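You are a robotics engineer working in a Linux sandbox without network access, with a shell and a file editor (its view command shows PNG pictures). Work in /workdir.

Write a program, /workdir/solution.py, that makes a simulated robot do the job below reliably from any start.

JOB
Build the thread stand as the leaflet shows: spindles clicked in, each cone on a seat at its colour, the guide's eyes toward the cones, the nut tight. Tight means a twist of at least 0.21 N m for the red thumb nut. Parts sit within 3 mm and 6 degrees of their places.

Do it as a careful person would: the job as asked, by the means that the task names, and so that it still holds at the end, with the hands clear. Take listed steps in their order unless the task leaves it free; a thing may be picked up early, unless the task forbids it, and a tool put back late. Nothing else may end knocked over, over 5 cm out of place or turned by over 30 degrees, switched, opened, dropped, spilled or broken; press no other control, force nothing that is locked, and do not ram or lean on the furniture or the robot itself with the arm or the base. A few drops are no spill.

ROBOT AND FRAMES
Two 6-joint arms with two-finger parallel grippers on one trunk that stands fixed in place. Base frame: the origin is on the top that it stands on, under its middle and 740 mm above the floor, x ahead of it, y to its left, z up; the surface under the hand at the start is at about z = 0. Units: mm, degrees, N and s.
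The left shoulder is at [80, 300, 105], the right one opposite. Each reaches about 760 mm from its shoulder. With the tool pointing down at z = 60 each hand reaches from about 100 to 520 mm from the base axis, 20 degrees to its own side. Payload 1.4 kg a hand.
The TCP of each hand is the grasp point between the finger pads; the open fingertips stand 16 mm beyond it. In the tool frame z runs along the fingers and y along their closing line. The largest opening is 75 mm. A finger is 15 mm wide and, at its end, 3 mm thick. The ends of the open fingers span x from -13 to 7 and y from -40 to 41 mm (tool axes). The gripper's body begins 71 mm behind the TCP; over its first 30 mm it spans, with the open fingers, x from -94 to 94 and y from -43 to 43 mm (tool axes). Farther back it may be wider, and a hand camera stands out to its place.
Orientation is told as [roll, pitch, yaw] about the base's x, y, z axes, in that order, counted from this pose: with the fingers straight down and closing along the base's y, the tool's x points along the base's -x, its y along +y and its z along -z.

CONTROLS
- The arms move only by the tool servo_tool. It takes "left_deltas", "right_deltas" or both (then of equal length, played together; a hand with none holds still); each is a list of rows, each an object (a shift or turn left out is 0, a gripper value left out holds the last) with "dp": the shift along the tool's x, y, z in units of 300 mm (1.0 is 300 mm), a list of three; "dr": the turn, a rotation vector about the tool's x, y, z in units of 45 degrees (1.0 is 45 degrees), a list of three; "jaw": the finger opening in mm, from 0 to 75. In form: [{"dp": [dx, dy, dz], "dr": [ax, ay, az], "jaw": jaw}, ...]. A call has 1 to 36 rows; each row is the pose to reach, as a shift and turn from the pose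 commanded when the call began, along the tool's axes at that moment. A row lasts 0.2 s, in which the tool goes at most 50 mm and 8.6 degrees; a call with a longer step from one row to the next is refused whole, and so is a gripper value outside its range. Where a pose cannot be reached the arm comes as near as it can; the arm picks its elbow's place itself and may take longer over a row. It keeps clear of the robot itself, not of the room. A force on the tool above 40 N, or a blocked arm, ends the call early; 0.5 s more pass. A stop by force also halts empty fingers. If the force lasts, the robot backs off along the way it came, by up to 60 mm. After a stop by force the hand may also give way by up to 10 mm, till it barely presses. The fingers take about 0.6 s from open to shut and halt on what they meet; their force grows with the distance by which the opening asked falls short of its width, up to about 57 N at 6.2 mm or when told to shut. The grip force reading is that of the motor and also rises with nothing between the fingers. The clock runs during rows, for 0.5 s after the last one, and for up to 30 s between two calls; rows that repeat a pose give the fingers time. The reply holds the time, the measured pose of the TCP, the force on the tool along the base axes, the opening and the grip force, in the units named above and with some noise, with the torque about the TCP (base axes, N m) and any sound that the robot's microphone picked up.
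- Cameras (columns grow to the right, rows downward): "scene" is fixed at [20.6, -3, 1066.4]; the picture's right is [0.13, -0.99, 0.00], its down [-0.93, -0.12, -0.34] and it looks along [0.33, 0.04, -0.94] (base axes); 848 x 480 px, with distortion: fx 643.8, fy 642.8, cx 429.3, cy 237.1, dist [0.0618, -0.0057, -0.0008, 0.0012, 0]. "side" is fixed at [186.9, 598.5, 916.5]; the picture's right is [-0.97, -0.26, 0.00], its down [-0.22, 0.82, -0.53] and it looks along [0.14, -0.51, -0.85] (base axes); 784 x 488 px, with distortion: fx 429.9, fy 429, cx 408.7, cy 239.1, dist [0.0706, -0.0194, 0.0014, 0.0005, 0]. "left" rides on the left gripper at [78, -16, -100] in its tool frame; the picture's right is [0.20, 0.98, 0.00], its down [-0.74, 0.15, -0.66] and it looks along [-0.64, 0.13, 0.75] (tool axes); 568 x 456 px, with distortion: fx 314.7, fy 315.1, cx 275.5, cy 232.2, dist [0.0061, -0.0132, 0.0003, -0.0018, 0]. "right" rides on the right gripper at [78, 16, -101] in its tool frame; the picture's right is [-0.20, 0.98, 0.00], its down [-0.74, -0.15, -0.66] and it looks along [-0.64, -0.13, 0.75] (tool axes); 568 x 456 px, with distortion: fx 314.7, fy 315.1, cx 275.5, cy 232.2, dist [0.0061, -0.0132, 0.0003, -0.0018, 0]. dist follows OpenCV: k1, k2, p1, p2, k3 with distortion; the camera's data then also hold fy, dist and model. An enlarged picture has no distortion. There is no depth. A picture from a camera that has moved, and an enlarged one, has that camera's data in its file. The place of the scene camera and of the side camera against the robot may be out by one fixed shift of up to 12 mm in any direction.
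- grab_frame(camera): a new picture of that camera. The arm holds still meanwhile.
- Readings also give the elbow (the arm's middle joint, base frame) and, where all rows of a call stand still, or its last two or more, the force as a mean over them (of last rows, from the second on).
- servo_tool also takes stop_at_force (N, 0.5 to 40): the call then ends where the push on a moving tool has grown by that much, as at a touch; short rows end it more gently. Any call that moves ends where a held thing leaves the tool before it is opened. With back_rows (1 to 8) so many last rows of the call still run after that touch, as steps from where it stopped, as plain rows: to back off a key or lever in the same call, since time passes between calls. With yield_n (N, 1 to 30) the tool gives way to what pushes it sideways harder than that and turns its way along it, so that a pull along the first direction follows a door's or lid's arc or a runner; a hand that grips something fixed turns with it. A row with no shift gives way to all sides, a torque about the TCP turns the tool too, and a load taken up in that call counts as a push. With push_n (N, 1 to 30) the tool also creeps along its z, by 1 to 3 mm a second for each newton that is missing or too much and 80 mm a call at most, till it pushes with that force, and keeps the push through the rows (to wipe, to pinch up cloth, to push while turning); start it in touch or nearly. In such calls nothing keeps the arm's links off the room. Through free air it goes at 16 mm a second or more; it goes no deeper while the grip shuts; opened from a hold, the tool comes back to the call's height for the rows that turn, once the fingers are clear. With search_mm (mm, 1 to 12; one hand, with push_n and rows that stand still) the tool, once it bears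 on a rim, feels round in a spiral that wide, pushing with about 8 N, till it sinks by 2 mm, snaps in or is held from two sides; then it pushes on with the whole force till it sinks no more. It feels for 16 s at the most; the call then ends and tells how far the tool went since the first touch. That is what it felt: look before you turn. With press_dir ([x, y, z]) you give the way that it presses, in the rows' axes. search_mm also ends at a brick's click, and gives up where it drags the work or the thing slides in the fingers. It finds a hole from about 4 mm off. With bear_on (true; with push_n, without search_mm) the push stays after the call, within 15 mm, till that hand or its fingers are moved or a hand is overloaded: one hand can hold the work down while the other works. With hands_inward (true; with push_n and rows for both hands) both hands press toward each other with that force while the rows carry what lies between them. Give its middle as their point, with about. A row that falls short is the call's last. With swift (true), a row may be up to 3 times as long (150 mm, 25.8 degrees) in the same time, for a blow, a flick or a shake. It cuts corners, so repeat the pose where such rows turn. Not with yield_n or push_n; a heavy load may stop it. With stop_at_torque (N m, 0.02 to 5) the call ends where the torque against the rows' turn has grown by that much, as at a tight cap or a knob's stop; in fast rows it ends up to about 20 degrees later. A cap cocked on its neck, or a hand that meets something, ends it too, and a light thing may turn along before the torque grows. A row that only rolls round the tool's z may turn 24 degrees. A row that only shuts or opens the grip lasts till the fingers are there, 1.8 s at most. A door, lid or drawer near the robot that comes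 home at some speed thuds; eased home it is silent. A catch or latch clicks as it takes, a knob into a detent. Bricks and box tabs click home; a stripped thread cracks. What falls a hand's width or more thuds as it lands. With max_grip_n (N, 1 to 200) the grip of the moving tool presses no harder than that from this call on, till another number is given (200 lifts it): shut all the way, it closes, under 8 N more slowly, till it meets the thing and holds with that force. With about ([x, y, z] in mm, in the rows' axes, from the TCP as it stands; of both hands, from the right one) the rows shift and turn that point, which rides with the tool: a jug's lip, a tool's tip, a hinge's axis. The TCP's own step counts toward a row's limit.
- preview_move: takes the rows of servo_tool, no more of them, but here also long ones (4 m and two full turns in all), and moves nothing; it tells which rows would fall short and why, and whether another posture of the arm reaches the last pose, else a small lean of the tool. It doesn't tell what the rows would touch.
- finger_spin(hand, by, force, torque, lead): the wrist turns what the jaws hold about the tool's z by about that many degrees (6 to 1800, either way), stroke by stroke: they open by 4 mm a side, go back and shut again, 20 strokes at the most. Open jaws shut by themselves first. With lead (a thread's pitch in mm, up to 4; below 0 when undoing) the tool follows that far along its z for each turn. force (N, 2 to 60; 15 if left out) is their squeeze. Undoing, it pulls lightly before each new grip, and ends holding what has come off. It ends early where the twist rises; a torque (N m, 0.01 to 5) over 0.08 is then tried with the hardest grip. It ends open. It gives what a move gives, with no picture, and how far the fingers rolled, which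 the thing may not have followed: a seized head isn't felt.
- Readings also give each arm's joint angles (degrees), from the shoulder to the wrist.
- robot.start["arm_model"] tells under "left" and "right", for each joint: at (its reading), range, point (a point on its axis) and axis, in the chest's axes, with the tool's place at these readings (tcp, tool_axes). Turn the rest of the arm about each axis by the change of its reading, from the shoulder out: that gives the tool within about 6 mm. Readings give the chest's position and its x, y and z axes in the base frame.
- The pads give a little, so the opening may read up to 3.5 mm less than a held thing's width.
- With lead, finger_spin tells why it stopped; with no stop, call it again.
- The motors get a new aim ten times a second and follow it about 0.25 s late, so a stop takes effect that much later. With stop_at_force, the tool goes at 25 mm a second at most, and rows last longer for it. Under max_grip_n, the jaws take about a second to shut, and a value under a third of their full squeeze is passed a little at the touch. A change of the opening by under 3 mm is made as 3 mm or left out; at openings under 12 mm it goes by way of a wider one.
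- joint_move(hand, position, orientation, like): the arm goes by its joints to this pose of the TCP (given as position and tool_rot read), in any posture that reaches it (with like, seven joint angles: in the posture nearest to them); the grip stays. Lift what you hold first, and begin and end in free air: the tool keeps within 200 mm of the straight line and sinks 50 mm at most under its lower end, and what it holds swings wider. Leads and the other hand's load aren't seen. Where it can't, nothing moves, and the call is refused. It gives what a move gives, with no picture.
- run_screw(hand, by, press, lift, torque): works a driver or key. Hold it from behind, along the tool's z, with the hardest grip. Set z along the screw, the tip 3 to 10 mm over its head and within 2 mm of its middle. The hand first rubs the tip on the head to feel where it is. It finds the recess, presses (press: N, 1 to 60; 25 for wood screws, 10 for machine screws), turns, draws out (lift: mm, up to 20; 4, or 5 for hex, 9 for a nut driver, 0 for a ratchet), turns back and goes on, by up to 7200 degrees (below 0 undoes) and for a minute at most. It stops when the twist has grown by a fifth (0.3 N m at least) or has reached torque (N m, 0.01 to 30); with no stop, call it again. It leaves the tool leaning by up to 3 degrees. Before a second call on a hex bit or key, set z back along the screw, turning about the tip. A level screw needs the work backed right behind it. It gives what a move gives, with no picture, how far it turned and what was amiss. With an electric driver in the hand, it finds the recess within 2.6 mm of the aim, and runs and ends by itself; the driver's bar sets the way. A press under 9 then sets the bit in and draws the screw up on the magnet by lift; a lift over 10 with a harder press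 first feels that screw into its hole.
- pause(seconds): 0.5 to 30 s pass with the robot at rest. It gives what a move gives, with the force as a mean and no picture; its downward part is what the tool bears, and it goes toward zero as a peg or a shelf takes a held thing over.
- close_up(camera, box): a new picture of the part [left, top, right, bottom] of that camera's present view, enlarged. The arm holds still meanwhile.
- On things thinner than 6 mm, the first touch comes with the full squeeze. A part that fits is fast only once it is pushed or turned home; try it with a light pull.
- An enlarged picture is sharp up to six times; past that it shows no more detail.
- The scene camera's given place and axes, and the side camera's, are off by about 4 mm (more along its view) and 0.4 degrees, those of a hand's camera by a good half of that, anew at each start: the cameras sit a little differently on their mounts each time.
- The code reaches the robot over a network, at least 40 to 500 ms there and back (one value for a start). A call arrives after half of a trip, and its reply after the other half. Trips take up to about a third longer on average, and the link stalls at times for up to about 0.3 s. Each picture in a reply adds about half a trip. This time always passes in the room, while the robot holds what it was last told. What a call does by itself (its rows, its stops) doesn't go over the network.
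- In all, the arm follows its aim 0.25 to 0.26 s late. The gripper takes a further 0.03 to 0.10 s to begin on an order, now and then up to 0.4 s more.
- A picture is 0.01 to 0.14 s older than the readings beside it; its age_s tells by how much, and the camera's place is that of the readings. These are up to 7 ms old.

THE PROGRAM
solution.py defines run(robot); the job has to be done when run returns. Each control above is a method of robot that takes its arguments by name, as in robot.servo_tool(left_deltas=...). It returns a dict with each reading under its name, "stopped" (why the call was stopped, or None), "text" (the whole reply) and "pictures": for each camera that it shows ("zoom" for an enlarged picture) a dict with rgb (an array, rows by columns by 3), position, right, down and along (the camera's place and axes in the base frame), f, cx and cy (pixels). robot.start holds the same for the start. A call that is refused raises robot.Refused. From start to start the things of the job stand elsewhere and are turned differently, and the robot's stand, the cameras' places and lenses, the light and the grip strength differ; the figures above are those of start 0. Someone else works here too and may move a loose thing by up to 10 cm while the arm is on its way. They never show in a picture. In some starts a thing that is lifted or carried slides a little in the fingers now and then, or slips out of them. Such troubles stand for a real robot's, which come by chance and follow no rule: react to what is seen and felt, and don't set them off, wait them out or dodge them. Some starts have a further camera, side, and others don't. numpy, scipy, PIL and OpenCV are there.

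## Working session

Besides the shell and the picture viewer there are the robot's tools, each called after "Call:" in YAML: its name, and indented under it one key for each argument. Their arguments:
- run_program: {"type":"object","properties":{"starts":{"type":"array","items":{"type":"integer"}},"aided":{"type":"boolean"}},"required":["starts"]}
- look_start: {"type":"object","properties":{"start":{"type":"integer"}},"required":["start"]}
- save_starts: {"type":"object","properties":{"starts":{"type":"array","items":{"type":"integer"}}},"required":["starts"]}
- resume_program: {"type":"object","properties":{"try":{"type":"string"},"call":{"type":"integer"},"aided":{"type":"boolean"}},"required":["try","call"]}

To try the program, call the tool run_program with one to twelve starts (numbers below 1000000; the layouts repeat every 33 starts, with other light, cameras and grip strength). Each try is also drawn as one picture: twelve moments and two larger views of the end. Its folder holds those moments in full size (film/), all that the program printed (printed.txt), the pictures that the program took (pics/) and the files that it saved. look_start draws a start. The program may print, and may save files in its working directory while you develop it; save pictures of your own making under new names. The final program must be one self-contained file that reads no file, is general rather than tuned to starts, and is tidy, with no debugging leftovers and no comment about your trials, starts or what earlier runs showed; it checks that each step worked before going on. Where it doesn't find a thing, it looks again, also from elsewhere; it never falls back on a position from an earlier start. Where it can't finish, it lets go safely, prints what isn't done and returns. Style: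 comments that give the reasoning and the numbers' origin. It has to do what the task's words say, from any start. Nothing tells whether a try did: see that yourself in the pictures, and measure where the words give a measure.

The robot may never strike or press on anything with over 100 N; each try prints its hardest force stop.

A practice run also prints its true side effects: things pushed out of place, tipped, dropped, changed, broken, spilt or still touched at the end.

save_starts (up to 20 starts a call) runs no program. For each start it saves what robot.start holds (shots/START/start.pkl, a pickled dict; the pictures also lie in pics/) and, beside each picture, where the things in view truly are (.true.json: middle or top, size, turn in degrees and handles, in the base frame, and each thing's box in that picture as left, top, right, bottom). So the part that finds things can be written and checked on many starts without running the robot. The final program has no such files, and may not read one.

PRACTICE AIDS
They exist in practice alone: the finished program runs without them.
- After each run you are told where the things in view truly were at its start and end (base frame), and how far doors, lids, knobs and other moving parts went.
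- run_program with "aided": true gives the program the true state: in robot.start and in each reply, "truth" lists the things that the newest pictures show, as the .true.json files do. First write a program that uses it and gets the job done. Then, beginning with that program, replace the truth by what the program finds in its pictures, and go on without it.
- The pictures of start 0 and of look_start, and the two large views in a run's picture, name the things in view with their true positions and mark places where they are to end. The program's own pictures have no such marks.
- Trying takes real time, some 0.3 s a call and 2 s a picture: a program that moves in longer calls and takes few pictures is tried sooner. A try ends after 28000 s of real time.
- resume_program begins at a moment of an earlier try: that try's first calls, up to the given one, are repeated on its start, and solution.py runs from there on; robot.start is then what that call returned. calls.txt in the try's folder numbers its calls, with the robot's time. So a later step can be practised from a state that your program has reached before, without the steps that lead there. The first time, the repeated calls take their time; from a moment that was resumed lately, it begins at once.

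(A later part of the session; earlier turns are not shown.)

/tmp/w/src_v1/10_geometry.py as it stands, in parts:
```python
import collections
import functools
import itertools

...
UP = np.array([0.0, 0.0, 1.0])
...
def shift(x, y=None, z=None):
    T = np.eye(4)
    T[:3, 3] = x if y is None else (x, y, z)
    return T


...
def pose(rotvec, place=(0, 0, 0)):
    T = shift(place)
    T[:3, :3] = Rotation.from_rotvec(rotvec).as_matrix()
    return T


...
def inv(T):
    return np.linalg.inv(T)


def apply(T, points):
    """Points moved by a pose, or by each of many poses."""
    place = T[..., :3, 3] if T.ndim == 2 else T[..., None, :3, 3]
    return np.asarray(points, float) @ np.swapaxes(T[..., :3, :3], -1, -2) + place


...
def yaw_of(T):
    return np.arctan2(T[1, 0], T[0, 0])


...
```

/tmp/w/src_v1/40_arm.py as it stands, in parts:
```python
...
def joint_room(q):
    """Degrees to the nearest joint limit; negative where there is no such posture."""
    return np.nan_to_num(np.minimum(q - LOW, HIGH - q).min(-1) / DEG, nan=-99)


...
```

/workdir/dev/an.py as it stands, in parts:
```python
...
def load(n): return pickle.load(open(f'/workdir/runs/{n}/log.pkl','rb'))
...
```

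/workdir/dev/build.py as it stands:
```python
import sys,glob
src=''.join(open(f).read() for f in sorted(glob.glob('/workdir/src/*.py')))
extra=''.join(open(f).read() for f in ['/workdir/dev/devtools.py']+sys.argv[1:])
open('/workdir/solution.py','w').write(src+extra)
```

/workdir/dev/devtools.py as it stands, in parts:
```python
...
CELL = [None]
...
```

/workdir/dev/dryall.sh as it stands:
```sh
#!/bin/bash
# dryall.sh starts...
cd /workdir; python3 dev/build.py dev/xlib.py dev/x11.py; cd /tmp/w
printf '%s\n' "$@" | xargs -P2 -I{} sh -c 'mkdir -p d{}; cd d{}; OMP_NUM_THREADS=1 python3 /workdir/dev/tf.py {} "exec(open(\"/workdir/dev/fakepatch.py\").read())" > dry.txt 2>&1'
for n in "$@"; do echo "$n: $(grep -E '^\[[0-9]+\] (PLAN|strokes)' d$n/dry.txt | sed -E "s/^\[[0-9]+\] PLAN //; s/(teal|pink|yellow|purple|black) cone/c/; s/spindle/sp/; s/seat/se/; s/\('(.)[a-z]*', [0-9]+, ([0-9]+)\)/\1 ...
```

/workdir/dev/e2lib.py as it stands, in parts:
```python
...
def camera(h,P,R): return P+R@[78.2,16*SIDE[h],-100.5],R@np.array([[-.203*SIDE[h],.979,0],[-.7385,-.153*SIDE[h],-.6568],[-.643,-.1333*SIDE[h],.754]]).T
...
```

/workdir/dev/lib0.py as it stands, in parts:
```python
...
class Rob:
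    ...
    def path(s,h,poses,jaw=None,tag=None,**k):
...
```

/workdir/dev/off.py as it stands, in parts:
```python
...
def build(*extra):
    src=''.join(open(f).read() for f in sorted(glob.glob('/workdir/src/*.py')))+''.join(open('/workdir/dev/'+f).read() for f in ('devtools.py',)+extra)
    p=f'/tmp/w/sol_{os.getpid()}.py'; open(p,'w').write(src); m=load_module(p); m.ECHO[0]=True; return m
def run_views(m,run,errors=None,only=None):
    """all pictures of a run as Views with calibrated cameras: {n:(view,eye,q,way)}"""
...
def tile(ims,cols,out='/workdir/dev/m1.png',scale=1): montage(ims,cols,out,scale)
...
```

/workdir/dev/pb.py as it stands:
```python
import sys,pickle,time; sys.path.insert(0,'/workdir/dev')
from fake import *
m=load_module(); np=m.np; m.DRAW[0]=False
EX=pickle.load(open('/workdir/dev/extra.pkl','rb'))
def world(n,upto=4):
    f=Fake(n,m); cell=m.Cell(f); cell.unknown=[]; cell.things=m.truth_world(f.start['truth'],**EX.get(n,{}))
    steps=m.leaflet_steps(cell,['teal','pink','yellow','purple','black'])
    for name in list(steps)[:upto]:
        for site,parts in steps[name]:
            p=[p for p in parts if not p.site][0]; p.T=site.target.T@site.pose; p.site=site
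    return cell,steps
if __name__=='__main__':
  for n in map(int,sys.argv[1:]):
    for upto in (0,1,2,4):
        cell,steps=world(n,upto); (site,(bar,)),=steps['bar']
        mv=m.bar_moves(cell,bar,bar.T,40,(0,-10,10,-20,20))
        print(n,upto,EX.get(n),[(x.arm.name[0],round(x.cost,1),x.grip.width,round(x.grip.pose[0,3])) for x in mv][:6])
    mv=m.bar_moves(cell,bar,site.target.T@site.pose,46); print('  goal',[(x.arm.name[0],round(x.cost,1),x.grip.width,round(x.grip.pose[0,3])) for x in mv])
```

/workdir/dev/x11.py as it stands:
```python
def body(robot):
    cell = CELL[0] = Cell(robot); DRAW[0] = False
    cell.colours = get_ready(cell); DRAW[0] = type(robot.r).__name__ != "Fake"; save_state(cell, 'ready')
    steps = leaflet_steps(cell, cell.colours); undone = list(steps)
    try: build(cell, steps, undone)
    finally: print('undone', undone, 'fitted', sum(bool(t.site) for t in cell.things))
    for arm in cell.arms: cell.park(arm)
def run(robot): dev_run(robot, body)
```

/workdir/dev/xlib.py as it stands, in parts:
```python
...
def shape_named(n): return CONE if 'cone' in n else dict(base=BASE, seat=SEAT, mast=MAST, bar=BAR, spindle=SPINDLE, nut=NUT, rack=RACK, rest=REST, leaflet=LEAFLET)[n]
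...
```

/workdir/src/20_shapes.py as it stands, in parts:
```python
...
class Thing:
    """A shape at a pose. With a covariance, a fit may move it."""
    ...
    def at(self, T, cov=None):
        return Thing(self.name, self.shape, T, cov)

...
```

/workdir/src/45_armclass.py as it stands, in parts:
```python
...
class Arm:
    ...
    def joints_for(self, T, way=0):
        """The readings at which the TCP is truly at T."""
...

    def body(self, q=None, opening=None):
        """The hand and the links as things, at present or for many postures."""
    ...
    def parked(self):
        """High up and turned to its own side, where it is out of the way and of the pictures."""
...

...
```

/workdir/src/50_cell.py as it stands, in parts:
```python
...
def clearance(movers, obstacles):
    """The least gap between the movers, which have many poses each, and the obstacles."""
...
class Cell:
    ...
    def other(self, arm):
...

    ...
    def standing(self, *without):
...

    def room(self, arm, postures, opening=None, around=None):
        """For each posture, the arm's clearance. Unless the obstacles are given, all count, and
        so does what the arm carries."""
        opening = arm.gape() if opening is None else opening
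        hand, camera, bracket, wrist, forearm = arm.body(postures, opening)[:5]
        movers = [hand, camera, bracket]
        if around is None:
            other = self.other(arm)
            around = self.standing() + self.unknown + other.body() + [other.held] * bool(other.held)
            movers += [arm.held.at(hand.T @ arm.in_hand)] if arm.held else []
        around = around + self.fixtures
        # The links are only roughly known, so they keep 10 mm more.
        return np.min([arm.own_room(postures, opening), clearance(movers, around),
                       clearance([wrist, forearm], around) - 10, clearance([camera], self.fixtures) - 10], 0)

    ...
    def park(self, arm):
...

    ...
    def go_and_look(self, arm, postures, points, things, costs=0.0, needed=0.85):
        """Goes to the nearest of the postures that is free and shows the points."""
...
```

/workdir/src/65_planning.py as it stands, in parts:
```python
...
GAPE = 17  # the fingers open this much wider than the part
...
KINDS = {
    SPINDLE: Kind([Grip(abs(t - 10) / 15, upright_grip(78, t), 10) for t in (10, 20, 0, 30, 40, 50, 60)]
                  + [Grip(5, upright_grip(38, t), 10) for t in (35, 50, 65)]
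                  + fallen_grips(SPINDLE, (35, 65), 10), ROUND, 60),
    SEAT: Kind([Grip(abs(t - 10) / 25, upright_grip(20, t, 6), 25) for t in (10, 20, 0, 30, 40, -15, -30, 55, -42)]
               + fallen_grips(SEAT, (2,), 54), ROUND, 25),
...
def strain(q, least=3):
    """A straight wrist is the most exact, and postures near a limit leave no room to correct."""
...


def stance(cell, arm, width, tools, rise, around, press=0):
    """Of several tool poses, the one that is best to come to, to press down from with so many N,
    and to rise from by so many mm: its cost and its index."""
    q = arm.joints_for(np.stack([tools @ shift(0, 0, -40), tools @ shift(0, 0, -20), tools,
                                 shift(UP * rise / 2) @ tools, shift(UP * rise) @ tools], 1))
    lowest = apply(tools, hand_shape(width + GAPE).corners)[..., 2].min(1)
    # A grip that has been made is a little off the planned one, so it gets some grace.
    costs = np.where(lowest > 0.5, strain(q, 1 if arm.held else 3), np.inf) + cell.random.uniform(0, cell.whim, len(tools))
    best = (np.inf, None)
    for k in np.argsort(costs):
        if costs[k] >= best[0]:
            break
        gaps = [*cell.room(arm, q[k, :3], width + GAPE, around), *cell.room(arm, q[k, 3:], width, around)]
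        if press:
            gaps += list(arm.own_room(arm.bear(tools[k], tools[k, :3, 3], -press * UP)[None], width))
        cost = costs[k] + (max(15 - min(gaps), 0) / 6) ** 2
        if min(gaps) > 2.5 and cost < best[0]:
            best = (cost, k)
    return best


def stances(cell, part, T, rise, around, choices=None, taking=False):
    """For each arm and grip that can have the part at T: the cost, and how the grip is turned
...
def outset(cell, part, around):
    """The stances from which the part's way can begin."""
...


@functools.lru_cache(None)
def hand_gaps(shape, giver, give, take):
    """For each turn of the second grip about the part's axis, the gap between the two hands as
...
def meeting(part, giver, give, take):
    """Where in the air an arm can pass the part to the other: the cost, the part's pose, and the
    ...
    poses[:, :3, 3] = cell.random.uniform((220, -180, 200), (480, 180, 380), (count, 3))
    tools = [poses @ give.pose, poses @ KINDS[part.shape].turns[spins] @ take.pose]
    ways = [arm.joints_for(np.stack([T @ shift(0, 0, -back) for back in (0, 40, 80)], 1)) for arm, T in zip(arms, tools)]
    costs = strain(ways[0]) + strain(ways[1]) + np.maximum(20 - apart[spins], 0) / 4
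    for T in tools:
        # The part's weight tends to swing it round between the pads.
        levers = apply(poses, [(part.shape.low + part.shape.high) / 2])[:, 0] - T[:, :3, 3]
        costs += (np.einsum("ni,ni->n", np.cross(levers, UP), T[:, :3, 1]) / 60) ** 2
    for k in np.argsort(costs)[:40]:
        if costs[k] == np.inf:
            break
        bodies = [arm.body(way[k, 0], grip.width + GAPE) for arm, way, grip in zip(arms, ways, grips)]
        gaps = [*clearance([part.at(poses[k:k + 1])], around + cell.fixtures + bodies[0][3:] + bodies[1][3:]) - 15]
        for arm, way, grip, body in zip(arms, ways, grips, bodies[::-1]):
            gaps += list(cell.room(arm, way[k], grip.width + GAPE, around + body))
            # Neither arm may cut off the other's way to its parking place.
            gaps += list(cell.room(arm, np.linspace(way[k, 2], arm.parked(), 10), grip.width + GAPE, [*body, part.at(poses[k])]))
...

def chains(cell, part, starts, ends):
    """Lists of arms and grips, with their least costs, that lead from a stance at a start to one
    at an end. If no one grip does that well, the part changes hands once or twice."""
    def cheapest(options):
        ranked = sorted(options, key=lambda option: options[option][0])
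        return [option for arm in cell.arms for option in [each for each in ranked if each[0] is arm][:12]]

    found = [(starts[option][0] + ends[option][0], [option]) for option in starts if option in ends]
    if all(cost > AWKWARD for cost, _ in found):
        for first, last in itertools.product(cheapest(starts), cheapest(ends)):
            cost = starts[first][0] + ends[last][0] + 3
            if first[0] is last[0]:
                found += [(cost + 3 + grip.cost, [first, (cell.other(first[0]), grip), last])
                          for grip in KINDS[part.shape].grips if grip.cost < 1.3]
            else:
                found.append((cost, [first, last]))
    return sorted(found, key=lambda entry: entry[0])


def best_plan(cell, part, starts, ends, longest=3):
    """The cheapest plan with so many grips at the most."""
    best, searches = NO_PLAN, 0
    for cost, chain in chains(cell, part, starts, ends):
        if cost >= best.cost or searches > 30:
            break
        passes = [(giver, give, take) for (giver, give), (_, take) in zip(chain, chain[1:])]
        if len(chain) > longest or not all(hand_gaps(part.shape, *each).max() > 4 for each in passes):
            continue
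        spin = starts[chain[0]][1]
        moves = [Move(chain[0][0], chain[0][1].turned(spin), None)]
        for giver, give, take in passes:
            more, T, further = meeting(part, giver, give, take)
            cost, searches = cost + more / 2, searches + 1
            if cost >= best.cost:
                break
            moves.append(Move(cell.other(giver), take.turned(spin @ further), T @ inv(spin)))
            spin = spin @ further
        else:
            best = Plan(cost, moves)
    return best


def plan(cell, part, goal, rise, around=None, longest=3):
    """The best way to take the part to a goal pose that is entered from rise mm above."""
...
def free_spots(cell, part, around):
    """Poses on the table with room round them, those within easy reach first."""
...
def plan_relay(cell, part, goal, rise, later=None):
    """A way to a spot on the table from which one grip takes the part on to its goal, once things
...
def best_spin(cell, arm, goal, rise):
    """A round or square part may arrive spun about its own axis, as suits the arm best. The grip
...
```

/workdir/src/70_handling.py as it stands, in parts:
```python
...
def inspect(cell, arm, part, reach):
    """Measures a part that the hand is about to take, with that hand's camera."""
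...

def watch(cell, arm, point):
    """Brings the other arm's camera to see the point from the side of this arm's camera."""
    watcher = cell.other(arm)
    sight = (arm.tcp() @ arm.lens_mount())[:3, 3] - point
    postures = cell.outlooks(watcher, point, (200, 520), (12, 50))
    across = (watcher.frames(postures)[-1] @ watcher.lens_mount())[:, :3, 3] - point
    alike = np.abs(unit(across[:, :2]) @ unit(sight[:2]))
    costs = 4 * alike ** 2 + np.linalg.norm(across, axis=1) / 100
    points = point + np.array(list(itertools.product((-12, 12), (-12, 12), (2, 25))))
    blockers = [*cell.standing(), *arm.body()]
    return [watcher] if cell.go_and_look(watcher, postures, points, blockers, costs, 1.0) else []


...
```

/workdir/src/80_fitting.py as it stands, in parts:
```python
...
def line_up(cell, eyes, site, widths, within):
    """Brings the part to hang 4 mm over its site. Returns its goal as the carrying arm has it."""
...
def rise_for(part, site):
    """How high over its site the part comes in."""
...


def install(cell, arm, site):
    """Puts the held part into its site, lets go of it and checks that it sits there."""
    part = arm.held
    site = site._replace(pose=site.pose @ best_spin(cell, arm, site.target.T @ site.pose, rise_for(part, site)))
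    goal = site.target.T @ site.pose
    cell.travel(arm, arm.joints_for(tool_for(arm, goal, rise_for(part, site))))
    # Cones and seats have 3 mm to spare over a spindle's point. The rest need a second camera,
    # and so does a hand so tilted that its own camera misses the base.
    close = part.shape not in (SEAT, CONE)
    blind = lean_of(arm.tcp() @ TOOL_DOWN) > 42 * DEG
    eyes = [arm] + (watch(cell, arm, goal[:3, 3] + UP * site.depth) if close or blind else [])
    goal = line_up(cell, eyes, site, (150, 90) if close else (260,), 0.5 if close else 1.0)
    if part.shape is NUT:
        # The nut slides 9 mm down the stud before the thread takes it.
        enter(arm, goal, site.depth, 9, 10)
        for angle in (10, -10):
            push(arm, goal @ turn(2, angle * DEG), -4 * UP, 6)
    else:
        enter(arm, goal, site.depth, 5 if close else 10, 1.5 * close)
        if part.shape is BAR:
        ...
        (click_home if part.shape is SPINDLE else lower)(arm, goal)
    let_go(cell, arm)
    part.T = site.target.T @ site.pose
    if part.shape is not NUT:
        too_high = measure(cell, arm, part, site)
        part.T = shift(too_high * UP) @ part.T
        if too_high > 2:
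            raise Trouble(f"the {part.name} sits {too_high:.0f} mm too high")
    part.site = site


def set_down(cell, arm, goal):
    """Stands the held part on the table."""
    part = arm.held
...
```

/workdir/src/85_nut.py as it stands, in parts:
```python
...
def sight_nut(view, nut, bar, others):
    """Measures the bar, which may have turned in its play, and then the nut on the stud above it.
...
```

```bash
cd /workdir; cat > /tmp/w/a6.py <<'E'
import sys,itertools,time; sys.path.insert(0,'/workdir/dev')
from pb import *
DEG=m.DEG
for n in map(int,sys.argv[1:]):
    cell,steps=world(n,4); base=cell.things[0]; (site,(bar,)),=steps['bar']; goal=site.target.T@site.pose
    around=cell.standing(bar); starts,ends=m.outset(cell,bar,around),m.stances(cell,bar,goal,m.rise_for(bar,site),around); t=time.time(); out=[]
    for T in itertools.islice(m.free_spots(cell,bar,around),130):
        a=m.best_plan(cell,bar,m.stances(cell,bar,T,30,around,ends,True),ends,1).cost
        b=m.best_plan(cell,bar,starts,m.stances(cell,bar,T,30,around,starts),1).cost
        out.append(f'({T[0,3]:.0f},{T[1,3]:.0f},{m.yaw_of(T)/DEG:.0f}) {b:.0f}+{a:.0f}'.replace('inf','-'))
    print(n,round(time.time()-t),' '.join(out))
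E
python3 dev/build.py dev/xlib.py dev/x11.py; python3 /tmp/w/a6.py 8 | cut -c1-3000
```

```text
8 58 (210,0,45) 1+- (210,0,135) 1+- (210,0,-135) 2+2 (210,0,-45) -+2 (270,-30,0) 5+- (270,-30,135) 1+3 (270,-30,180) 1+2 (270,-30,-135) 2+2 (270,30,0) -+- (270,30,45) 2+- (270,30,90) 1+- (270,30,135) 1+3 (270,30,180) 1+2 (270,30,-135) 2+2 (270,30,-90) -+2 (270,30,-45) -+3 (300,90,0) -+- (300,90,45) 2+- (300,90,90) 1+- (300,90,135) 1+6 (300,90,180) 1+2 (300,90,-135) 2+2 (300,90,-90) -+2 (300,90,-45) -+3 (210,60,45) 1+- (210,60,90) 1+- (210,60,-90) -+2 (210,60,-45) -+2 (360,150,0) -+- (360,150,45) 2+- (360,150,90) 1+- (360,150,135) 1+6 (360,150,180) 1+2 (360,150,-135) 1+2 (360,150,-90) 3+2 (360,150,-45) -+5 (150,30,45) 1+- (150,30,90) 1+- (150,30,135) 1+- (150,30,-45) -+2 (150,-30,45) 1+- (150,-30,-135) 4+2 (330,30,0) -+- (330,30,45) 2+- (330,30,90) 1+- (330,30,135) 1+3 (330,30,180) 1+2 (330,30,-135) 2+2 (330,30,-90) -+2 (330,30,-45) -+3 (330,-30,0) -+- (330,-30,135) 1+3 (330,-30,180) 1+2 (330,-30,-135) 2+2 (360,90,0) -+- (360,90,45) 2+- (360,90,90) 1+- (360,90,135) 1+5 (360,90,180) 1+2 (360,90,-135) 2+2 (360,90,-90) -+2 (360,90,-45) -+4 (360,210,0) -+- (360,210,45) 3+- (360,210,90) 1+- (360,210,135) 1+- (360,210,180) 1+5 (360,210,-135) 1+2 (360,210,-90) 2+2 (360,210,-45) -+7 (300,150,0) -+- (300,150,45) 2+- (300,150,90) 1+- (300,150,135) 1+- (300,150,180) 1+2 (300,150,-135) 1+2 (300,150,-90) 4+2 (300,150,-45) -+3 (390,270,0) -+- (390,270,45) -+- (390,270,90) 2+- (390,270,135) 1+- (390,270,180) 1+- (390,270,-135) 1+4 (390,270,-90) 2+4 (390,270,-45) -+- (240,120,0) -+- (240,120,45) 2+- (240,120,90) 1+- (240,120,135) 1+- (240,120,180) 1+2 (240,120,-135) 2+2 (240,120,-90) -+2 (150,90,90) 1+- (150,90,180) 1+3 (300,-90,0) 5+- (300,-90,180) 1+2 (390,330,0) -+- (390,330,45) -+- (390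,330,90) 2+- (390,330,135) 1+- (390,330,180) 1+- (390,330,-135) 1+- (390,330,-90) 2+- (390,330,-45) -+- (420,210,0) -+- (420,210,45) 4+- (420,210,90) 1+- (420,210,135) 1+- (420,210,180) 1+5 (420,210,-135) 1+2 (420,210,-90) 2+3 (420,210,-45) -+- (390,30,0) -+- (390,30,45) 2+- (390,30,90) 1+- (390,30,135) 1+3 (390,30,180) 1+2 (390,30,-135) 2+2 (390,30,-90) -+2 (390,30,-45) -+3 (390,-30,0) -+- (390,-30,135) 1+3 (390,-30,180) 1+2 (390,-30,-135) 2+2 (420,150,0) -+- (420,150,45) 2+- (420,150,90) 1+- (420,150,135) 1+- (420,150,180) 1+3
```

```bash
cd /workdir; python3 - <<'E'
p='src/80_fitting.py'; s=open(p).read()
s=s.replace('''    site = site._replace(pose=site.pose @ best_spin(cell, arm, site.target.T @ site.pose, rise_for(part, site)))
    goal = site.target.T @ site.pose
''','''    spun = site._replace(pose=site.pose @ best_spin(cell, arm, site.target.T @ site.pose, rise_for(part, site)))
    goal = site.target.T @ spun.pose
''')
s=s.replace("(watch(cell, arm, goal[:3, 3] + UP * site.depth) if close or blind else [])","(watch(cell, arm, goal, site.depth) if close or blind else [])")
s=s.replace("goal = line_up(cell, eyes, site,","goal = line_up(cell, eyes, spun,")
s=s.replace('''    part.site = site


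def set_down''','''    part.site = site
    cell.park(cell.other(arm))


def set_down''')
open(p,'w').write(s)
p='src/70_handling.py'; s=open(p).read()
s=s.replace('''def watch(cell, arm, point):
    """Brings the other arm's camera to see the point from the side of this arm's camera."""
    watcher = cell.other(arm)
''','''def watch(cell, arm, goal, depth):
    """Brings the other arm's camera to see the held part enter its goal, from the side of this
    arm's camera. It leaves this arm room to go down and to draw back."""
    watcher, point, down = cell.other(arm), goal[:3, 3] + UP * depth, goal @ inv(arm.in_hand)
    ahead = arm.joints_for(np.array([down @ shift(0, 0, -back) for back in (0, 35, 70)]))
''')
s=s.replace('''    return [watcher] if cell.go_and_look(watcher, postures, points, blockers, costs, 1.0) else []
''','''    with cell.avoiding([part for q in ahead[joint_room(ahead) > 0] for part in arm.body(q, 60)[:6]]):
        return [watcher] if cell.go_and_look(watcher, postures, points, blockers, costs, 1.0) else []
''')
open(p,'w').write(s)
p='src/50_cell.py'; s=open(p).read()
s=s.replace('''    def room(self, arm''','''    @contextlib.contextmanager
    def avoiding(self, things):
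        before, self.unknown = self.unknown, self.unknown + things
        try:
            yield
        finally:
            self.unknown = before

    def room(self, arm''')
open(p,'w').write(s)
p='src/10_geometry.py'; s=open(p).read()
s=s.replace("import collections\n","import collections\nimport contextlib\n")
open(p,'w').write(s)
E
nohup dev/dryall.sh 24 8 3 7 16 22 31 9 > /tmp/w/all.txt 2>&1 &
cat > /tmp/w/n1.py <<'E'
import sys; sys.path.insert(0,'/workdir/dev')
from off import *
m=build('xlib.py'); m.DRAW[0]=True; os.chdir('/tmp/w')
st=pickle.load(open('/workdir/runs/025_start1/state_601.pkl','rb'))
c,V=run_views(m,'025_start1',[a['errors'] for a in st['arms']],only=[603,625,629,633,637,604,626])
things=[m.Thing(n,m.shape_named(n),T) for n,T,_ in st['things']]; nut=[t for t in things if t.name=='nut'][0]; bar=[t for t in things if t.name=='bar'][0]
c.things=things; m.CELL[0]=c; print(V.keys(),nut.T[:3,3],bar.T[:3,3],m.yaw_of(bar.T)/m.DEG)
for n,v in V.items():
    try:
        a,b=m.sight_nut(v,nut,bar,[t for t in things if t not in(nut,bar)]); bar.T=b.T; nut.T=a.T
    except Exception as e: print(n,repr(e))
E
python3 /tmp/w/n1.py
```

```text
dict_keys([603, 625, 629, 633, 637]) [253.87  30.86 183.33] [253.87  30.86 171.47] -59.27191847313339
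[0] nut <nut [253.9  30.3 190.2] lean 0.3 yaw -61.0 sup 0.90/79> <bar [253.6  30.2 171.4] lean 0.1 yaw -61.0 sup 0.95/106> [0.07 0.27 6.82] ov_001.jpg
[0] nut <nut [253.8  30.5 187.1] lean 0.3 yaw -69.0 sup 0.90/79> <bar [253.8  30.6 170.9] lean 0.1 yaw -69.0 sup 0.92/120> [0.03 0.02 4.26] ov_002.jpg
[0] nut <nut [253.8  30.6 186.7] lean 0.4 yaw -69.5 sup 0.91/79> <bar [253.7  30.6 170.7] lean 0.2 yaw -69.5 sup 0.90/112> [0.01 0.09 4.03] ov_003.jpg
[0] nut <nut [253.6  30.5 186.6] lean 0.3 yaw -69.5 sup 0.90/78> <bar [253.5  30.5 170.8] lean 0.3 yaw -69.5 sup 0.91/110> [-0.    0.06  3.78] ov_004.jpg
[0] nut <nut [253.6  30.7 186.3] lean 0.4 yaw -68.3 sup 0.91/79> <bar [253.4  30.7 170.8] lean 0.3 yaw -68.3 sup 0.91/107> [0.06 0.13 3.51] ov_005.jpg
```

```bash
sleep 200; cat /tmp/w/all.txt | sed -E 's/\|(sp|se|c) [0-2]\.[0-9] [lr][0-9]+//g; s/undone \[\] fitted 18/OK/'
```

```text
(no output)
```

```bash
cat /tmp/w/all.txt | sed -E 's/\|(sp|se|c) [0-2]\.[0-9] [lr][0-9]+//g; s/undone \[\] fitted 18/OK/'
```

```text
(no output)
```

```bash
sleep 120; cat /tmp/w/all.txt | sed -E 's/\|(sp|se|c) [0-2]\.[0-9] [lr][0-9]+//g; s/undone \[\] fitted 18/OK/'
```

```text
24: sp 0.8 r10|sp 5.4 r50|se 5.0 r0|mast 1.6 r40|relay bar inf inf  None|relay bar 16.4 inf  None|bar 16.4 r41, l90|nut 4.0 r26|strokes r 60.0 150.0| Trouble with the bar: no grip takes the bar to its place OK calls 531 clock 924 real 88 cpu 86 
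8: sp 0.8 r10|sp 6.1 r50|mast 2.0 r40|relay bar 14.7 3.3 'left' 270. -30.|bar 2.1 r25|nut 3.3 r32|strokes r 142.5 232.5| OK calls 527 clock 902 real 82 cpu 80 
3: sp 0.8 r10|sp 4.9 r50|mast 2.3 r40|bar 3.0 l41|nut 3.0 r38|strokes r 260.0 345.0| OK calls 508 clock 875 real 59 cpu 58 
7: stage nut inf 2.3 240. -30.|sp 5.0 r50|mast 0.9 r30|relay bar 12.3 inf  None|bar 12.3 l35, r90|nut 2.1 r32|strokes r 67.5 157.5| OK calls 552 clock 942 real 73 cpu 72 
16: sp 0.4 r10|sp 5.2 r50|se 3.7 r40|relay c inf 0.1 'left' 300. 180.|mast 0.9 r30|bar 3.2 l35|nut 2.7 r26|strokes r 250.0 340.0| OK calls 529 clock 911 real 80 cpu 79 
22: sp 0.9 r10|sp 4.8 r50|se 4.0 r40|mast 3.2 r40|relay bar 16.6 inf  None|bar 16.6 l41, r170, l90|nut 2.0 r32|strokes r 280.0 355.0| OK calls 540 clock 917 real 75 cpu 74 
31: sp 0.4 r10|sp 5.2 r50|se 3.3 l40|c 3.2 r55|mast 1.0 r30|relay bar 15.0 4.1 'left' 300.  60.|bar 2.4 r25|nut 2.0 r26|strokes r 165.0 255.0| OK calls 547 clock 939 real 89 cpu 88 
9: sp 0.8 r10|sp 4.8 r50|mast 1.9 r40|relay bar 12.8 10.2 'left' 180.   0.|bar 3.9 r41|nut 4.0 r26|strokes r 75.0 165.0| OK calls 526 clock 890 real 69 cpu 69 
```

```bash
cd /workdir; cat > /tmp/w/a7.py <<'E'
import sys,itertools,time; sys.path.insert(0,'/workdir/dev')
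from pb import *
DEG=m.DEG
def nm(a,g): 
    z=g.pose[:3,2]; return f"{a.name[0]}[x{g.pose[0,3]:.0f} d{np.round(z,1).tolist()}]".replace('0.0','0').replace(', ',',')
for n in map(int,sys.argv[1:]):
    cell,steps=world(n,4); base=cell.things[0]; (site,(bar,)),=steps['bar']; goal=site.target.T@site.pose
    around=cell.standing(bar); starts,ends=m.outset(cell,bar,around),m.stances(cell,bar,goal,m.rise_for(bar,site),around); k=0
    ch=m.chains(cell,bar,starts,ends); print(n,len(ch),sum(len(c)==2 for _,c in ch))
    for cost,chain in ch:
        if len(chain)!=2: continue
        (g,give),(_,take)=chain; gap=m.hand_gaps(bar.shape,g,give,take).max()
        if gap>4:
            t=time.time(); r=m.meeting(bar,g,give,take); k+=1
            print('  ',round(cost,1),nm(*chain[0]),nm(*chain[1]),'gap',round(gap),'meet',round(r[0],1),round(time.time()-t,1))
            if k>9: break
E
python3 /tmp/w/a7.py 24 7 22
```

```text
24 7644 156
   9.3 l[x-16 d[-0.4,0,-0.9]] r[x-106 d[-0.2,1.0,-0]] gap 40 meet inf 0.2
   9.4 l[x24 d[-0.4,0,-0.9]] r[x-106 d[-0.2,1.0,-0]] gap 45 meet inf 0.1
   9.8 l[x-18 d[-0.2,0,-1.0]] r[x-106 d[-0.2,1.0,-0]] gap 22 meet inf 0.2
   9.8 l[x22 d[-0.2,0,-1.0]] r[x-106 d[-0.2,1.0,-0]] gap 39 meet inf 0.2
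   9.8 l[x-15 d[-0.6,0,-0.8]] r[x-106 d[-0.2,1.0,-0]] gap 45 meet inf 0.2
   9.9 l[x25 d[-0.6,0,-0.8]] r[x-106 d[-0.2,1.0,-0]] gap 45 meet inf 0.2
   10.2 l[x-14 d[-0.7,0,-0.8]] r[x-106 d[-0.2,1.0,-0]] gap 45 meet inf 0.2
   10.2 l[x-16 d[-0.4,0,-0.9]] r[x-106 d[-0.2,1.0,-0]] gap 40 meet inf 0.2
   10.3 l[x-18 d[-0.2,0,-1.0]] r[x-106 d[-0.2,1.0,-0]] gap 22 meet inf 0.2
   10.3 l[x24 d[-0.4,0,-0.9]] r[x-106 d[-0.2,1.0,-0]] gap 45 meet inf 0.2
7 9996 204
   8.7 l[x25 d[-0.6,0,-0.8]] r[x-32 d[-0.2,1.0,-0]] gap 23 meet inf 0.2
   9.0 l[x26 d[-0.7,0,-0.8]] r[x-32 d[-0.2,1.0,-0]] gap 27 meet inf 0.1
   9.1 l[x24 d[-0.4,0,-0.9]] r[x-32 d[-0.2,1.0,-0]] gap 18 meet inf 0.2
   9.2 l[x22 d[-0.2,0,-1.0]] r[x-32 d[-0.2,1.0,-0]] gap 9 meet inf 0.2
   9.4 l[x-15 d[-0.6,0,-0.8]] r[x-106 d[-0.2,1.0,-0]] gap 45 meet inf 0.2
   9.5 r[x18 d[0.2,0,-1.0]] l[x-40 d[0.7,0.8,-0]] gap 26 meet inf 0.2
   9.5 l[x25 d[-0.6,0,-0.8]] r[x-106 d[-0.2,1.0,-0]] gap 45 meet inf 0.2
   9.6 l[x25 d[-0.6,0,-0.8]] r[x-32 d[-0.2,1.0,-0]] gap 23 meet inf 0.2
   9.6 l[x25 d[-0.6,0,-0.8]] r[x-29 d[-0.6,0.8,0]] gap 8 meet inf 0.2
   9.6 l[x24 d[-0.4,0,-0.9]] r[x-32 d[-0.2,1.0,-0]] gap 18 meet inf 0.2
22 577 1
   12.1 r[x26 d[-0.7,0,-0.8]] l[x114 d[-0.7,-0.8,-0]] gap 20 meet inf 0.2
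```

```bash
cd /workdir; cat > /tmp/w/a8.py <<'E'
import sys,itertools,time; sys.path.insert(0,'/workdir/dev')
from pb import *
import inspect
src=inspect.getsource(m.meeting.__wrapped__).replace('@functools.lru_cache(None)\n','').replace("    for k in np.argsort(costs)[:40]:","    print('    finite',[int(np.isfinite(strain(w)).sum()) for w in ways],np.isfinite(costs).sum(),np.sort(costs)[:3].round(1))\n    for k in np.argsort(costs)[:3]:").replace("        if min(gaps) >","        print('      ',poses[k,:3,3].round(),poses[k,:3,0].round(1),np.round(gaps).astype(int).tolist())\n        if min(gaps) >")
exec(src,m.__dict__)
exec(open('/tmp/w/a7.py').read().split('from pb import *')[1].replace('k>9','k>4'))
E
python3 /tmp/w/a8.py 24 7 | cut -c1-200
```

```text
24 7644 156
    finite [461, 479] 2 [6.8 8.5 inf]
       [330.  10. 230.] [0.2 0.4 0.9] [17, 32, 25, -2, -2, 6, -5, 8, 35, 35, 35, 35, 35, 35, -12, -10, -6, 35, 35, 35, 35, 35, 35, 35, 35, 35, 35]
       [335.  53. 217.] [-0.3  0.6  0.7] [30, 22, 20, -19, -19, -5, -4, -15, -13, 35, 35, 35, 35, 35, 35, 29, 33, 35, 35, 35, 35, 35, 35, 35, 35, 35, 35]
   9.3 l[x-16 d[-0.4,0,-0.9]] r[x-106 d[-0.2,1.0,-0]] gap 40 meet inf 0.2
    finite [369, 472] 0 [inf inf inf]
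   9.4 l[x24 d[-0.4,0,-0.9]] r[x-106 d[-0.2,1.0,-0]] gap 45 meet inf 0.1
    finite [423, 460] 0 [inf inf inf]
   9.8 l[x-18 d[-0.2,0,-1.0]] r[x-106 d[-0.2,1.0,-0]] gap 22 meet inf 0.1
    finite [433, 480] 0 [inf inf inf]
   9.8 l[x22 d[-0.2,0,-1.0]] r[x-106 d[-0.2,1.0,-0]] gap 39 meet inf 0.2
    finite [499, 490] 0 [inf inf inf]
   9.8 l[x-15 d[-0.6,0,-0.8]] r[x-106 d[-0.2,1.0,-0]] gap 45 meet inf 0.2
7 9996 204
    finite [410, 457] 1 [5.8 inf inf]
       [335.  53. 217.] [-0.3  0.6  0.7] [6, 22, 13, -28, -28, -5, -5, -11, -1, 35, 35, 35, 35, 35, 23, 27, 35, 35, 35, 35, 35, 35, 35, 35, 35, 35, 35]
   8.7 l[x25 d[-0.6,0,-0.8]] r[x-32 d[-0.2,1.0,-0]] gap 23 meet inf 0.2
    finite [367, 480] 0 [inf inf inf]
   9.0 l[x26 d[-0.7,0,-0.8]] r[x-32 d[-0.2,1.0,-0]] gap 27 meet inf 0.2
    finite [406, 449] 0 [inf inf inf]
   9.1 l[x24 d[-0.4,0,-0.9]] r[x-32 d[-0.2,1.0,-0]] gap 18 meet inf 0.2
    finite [433, 473] 0 [inf inf inf]
   9.2 l[x22 d[-0.2,0,-1.0]] r[x-32 d[-0.2,1.0,-0]] gap 9 meet inf 0.2
    finite [499, 490] 0 [inf inf inf]
   9.4 l[x-15 d[-0.6,0,-0.8]] r[x-106 d[-0.2,1.0,-0]] gap 45 meet inf 0.2
```

```bash
cd /workdir; python3 - <<'E'
p='src/65_planning.py'; s=open(p).read()
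a=s.index("@functools.lru_cache(None)\ndef meeting("); b=s.index("def chains(")
s=s[:a]+'''def in_both_hands(cell, part, arms, grips, apart):
    """Poses in the air at which both arms reach the part, the easiest first, each with its cost,
    the second grip's turn and the arms' postures as they draw back. Such poses are rare, so the
    best tenth of a random lot is scattered anew, twice."""
    count, low, high = 3000, (200, -220, 200), (500, 220, 420)
    spins = cell.random.choice(np.flatnonzero(apart > 4), count)
    poses = np.tile(np.eye(4), (count, 1, 1))
    poses[:, :3, :3] = Rotation.from_quat(cell.random.normal(size=(count, 4))).as_matrix()
    poses[:, :3, 3] = cell.random.uniform(low, high, (count, 3))
    for scatter in (0.3, 0.2, 0):
        tools = [poses @ grips[0].pose, poses @ KINDS[part.shape].turns[spins] @ grips[1].pose]
        ways = np.array([arm.joints_for(np.stack([T @ shift(0, 0, -back) for back in (0, 40, 80)], 1))
                         for arm, T in zip(arms, tools)])
        costs = strain(ways, -90 if scatter else 3).sum(0) + np.maximum(20 - apart[spins], 0) / 4
        for T in tools:
            # The part's weight tends to swing it round between the pads.
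            levers = apply(poses, [(part.shape.low + part.shape.high) / 2])[:, 0] - T[:, :3, 3]
            costs += (np.einsum("ni,ni->n", np.cross(levers, UP), T[:, :3, 1]) / 60) ** 2
        if scatter:
            keep = np.argsort(costs)[:count // 10].repeat(10)
            poses, spins = poses[keep], spins[keep]
            poses[:, :3, :3] = Rotation.from_rotvec(cell.random.normal(0, scatter, (count, 3))).as_matrix() @ poses[:, :3, :3]
            poses[:, :3, 3] = np.clip(cell.random.normal(poses[:, :3, 3], 160 * scatter), low, high)
    return [(costs[k], poses[k], spins[k], ways[:, k]) for k in np.argsort(costs)[:np.isfinite(costs).sum()]]


@functools.lru_cache(None)
def meeting(part, giver, give, take):
    """Where in the air an arm can pass the part to the other: the cost, the part's pose, and the
    turn of the second grip about the part's axis."""
    cell = giver.cell
    arms, grips, around = (giver, cell.other(giver)), (give, take), cell.standing(part)
    apart = hand_gaps(part.shape, giver, give, take)
    for cost, T, spin, ways in in_both_hands(cell, part, arms, grips, apart)[:120:3]:
        bodies = [arm.body(way[0], grip.width + GAPE) for arm, way, grip in zip(arms, ways, grips)]
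        gaps = [*clearance([part.at(T[None])], around + cell.fixtures + bodies[0][3:] + bodies[1][3:]) - 15]
        needed = min(apart[spin] - 2, 15)
        for arm, way, grip, body in zip(arms, ways, grips, bodies[::-1]):
            # Neither arm may cut off the other's way to its parking place.
            for postures, things in ((way, around), (np.linspace(way[2], arm.parked(), 10), [part.at(T)])):
                if min(gaps) > needed:
                    gaps += list(cell.room(arm, postures, grip.width + GAPE, things + body))
        if min(gaps) > needed:
            return cost, T, KINDS[part.shape].turns[spin]
    return np.inf, None, None


'''+s[b:]
open(p,'w').write(s)
E
python3 dev/build.py dev/xlib.py dev/x11.py; python3 /tmp/w/a7.py 24 7 22
```

```text
24 7644 156
   9.3 l[x-16 d[-0.4,0,-0.9]] r[x-106 d[-0.2,1.0,-0]] gap 40 meet inf 0.3
   9.4 l[x24 d[-0.4,0,-0.9]] r[x-106 d[-0.2,1.0,-0]] gap 45 meet inf 0.3
   9.8 l[x-18 d[-0.2,0,-1.0]] r[x-106 d[-0.2,1.0,-0]] gap 22 meet inf 0.2
   9.8 l[x22 d[-0.2,0,-1.0]] r[x-106 d[-0.2,1.0,-0]] gap 39 meet inf 0.2
   9.8 l[x-15 d[-0.6,0,-0.8]] r[x-106 d[-0.2,1.0,-0]] gap 45 meet inf 0.3
   9.9 l[x25 d[-0.6,0,-0.8]] r[x-106 d[-0.2,1.0,-0]] gap 45 meet inf 0.3
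   10.2 l[x-14 d[-0.7,0,-0.8]] r[x-106 d[-0.2,1.0,-0]] gap 45 meet inf 0.3
   10.2 l[x-16 d[-0.4,0,-0.9]] r[x-106 d[-0.2,1.0,-0]] gap 40 meet inf 0.2
   10.3 l[x-18 d[-0.2,0,-1.0]] r[x-106 d[-0.2,1.0,-0]] gap 22 meet inf 0.3
   10.3 l[x24 d[-0.4,0,-0.9]] r[x-106 d[-0.2,1.0,-0]] gap 45 meet inf 0.2
7 9996 204
   8.7 l[x25 d[-0.6,0,-0.8]] r[x-32 d[-0.2,1.0,-0]] gap 23 meet inf 0.2
   9.0 l[x26 d[-0.7,0,-0.8]] r[x-32 d[-0.2,1.0,-0]] gap 27 meet inf 0.3
   9.1 l[x24 d[-0.4,0,-0.9]] r[x-32 d[-0.2,1.0,-0]] gap 18 meet inf 0.3
   9.2 l[x22 d[-0.2,0,-1.0]] r[x-32 d[-0.2,1.0,-0]] gap 9 meet inf 0.2
   9.4 l[x-15 d[-0.6,0,-0.8]] r[x-106 d[-0.2,1.0,-0]] gap 45 meet inf 0.3
   9.5 r[x18 d[0.2,0,-1.0]] l[x-40 d[0.7,0.8,-0]] gap 26 meet inf 0.2
   9.5 l[x25 d[-0.6,0,-0.8]] r[x-106 d[-0.2,1.0,-0]] gap 45 meet inf 0.3
   9.6 l[x25 d[-0.6,0,-0.8]] r[x-32 d[-0.2,1.0,-0]] gap 23 meet inf 0.2
   9.6 l[x25 d[-0.6,0,-0.8]] r[x-29 d[-0.6,0.8,0]] gap 8 meet inf 0.2
   9.6 l[x24 d[-0.4,0,-0.9]] r[x-32 d[-0.2,1.0,-0]] gap 18 meet inf 0.3
22 577 1
   12.1 r[x26 d[-0.7,0,-0.8]] l[x114 d[-0.7,-0.8,-0]] gap 20 meet inf 0.3
```

```bash
cd /workdir; sed -i 's/if each\[0\] is arm\]\[:12\]\]/if each[0] is arm][:24]]/; s/searches > 30:/searches > 200:/' src/65_planning.py; python3 dev/build.py dev/xlib.py dev/x11.py
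cat > /tmp/w/a9.py <<'E'
import sys,itertools,time; sys.path.insert(0,'/workdir/dev')
from pb import *
def nm(mv): 
    z=mv.grip.pose[:3,2]; return f"{mv.arm.name[0]}[x{mv.grip.pose[0,3]:.0f} d{np.round(z,1).tolist()}]".replace('0.0','0').replace(', ',',')+(f'@{mv.meeting[:3,3].round()}' if mv.meeting is not None else '')
for n in map(int,sys.argv[1:]):
    cell,steps=world(n,4); (site,(bar,)),=steps['bar']; goal=site.target.T@site.pose; t=time.time()
    p=m.plan(cell,bar,goal,m.rise_for(bar,site)); s=f'{n} {p.cost:.1f} {[nm(x) for x in p.moves]} {time.time()-t:.0f}s'
    if p.cost>9: r=m.plan_relay(cell,bar,goal,m.rise_for(bar,site)); s+=f' relay {r[0]:.1f} {[nm(x) for x in r[1].moves]} {time.time()-t:.0f}s'
    print(s,flush=True)
E
python3 /tmp/w/a9.py 24 7 11 14 15 & python3 /tmp/w/a9.py 22 19 29 32 28; wait
```

```text
24 12.0 ['l[x22 d[-0.3,0,-1.0]]', 'r[x-106 d[-0.2,1.0,-0]]@[ 430. -164.  391.]'] 21s relay inf [] 23s
22 15.5 ['l[x-25 d[0.6,0,-0.8]]', 'r[x32 d[0.2,1.0,-0]]@[337.  81. 372.]', 'l[x114 d[-0.7,-0.8,-0]]@[219. -46. 326.]'] 48s relay inf [] 49s
7 11.7 ['l[x-16 d[-0.4,0,-0.9]]', 'r[x32 d[0.2,1.0,-0]]@[200.  44. 211.]'] 38s relay inf [] 43s
19 10.2 ['l[x22 d[-0.3,0,-1.0]]', 'r[x-32 d[-0.2,1.0,-0]]@[ 454. -141.  388.]'] 22s relay 5.8 ['l[x-18 d[-0.3,0,-1.0]]'] 28s
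29 2.2 ['l[x-16 d[-0.4,0,-0.9]]'] 1s
32 2.5 ['l[x-16 d[-0.4,0,-0.9]]'] 1s
28 6.1 ['r[x25 d[-0.6,0,-0.8]]'] 1s
11 9.5 ['l[x18 d[0.2,0,-1.0]]', 'r[x-32 d[-0.2,-1.0,-0]]@[225.  19. 200.]', 'l[x26 d[-0.7,0,-0.8]]@[430. -62. 420.]'] 34s relay 6.1 ['l[x18 d[0.2,0,-1.0]]'] 50s
14 10.1 ['l[x-24 d[0.4,0,-0.9]]', 'r[x-106 d[-0.2,1.0,-0]]@[348.   9. 200.]'] 6s relay inf [] 9s
15 10.0 ['l[x18 d[0.2,0,-1.0]]', 'r[x-32 d[-0.2,1.0,-0]]@[221. -25. 211.]'] 13s relay 6.2 ['l[x18 d[0.2,0,-1.0]]'] 21s
```

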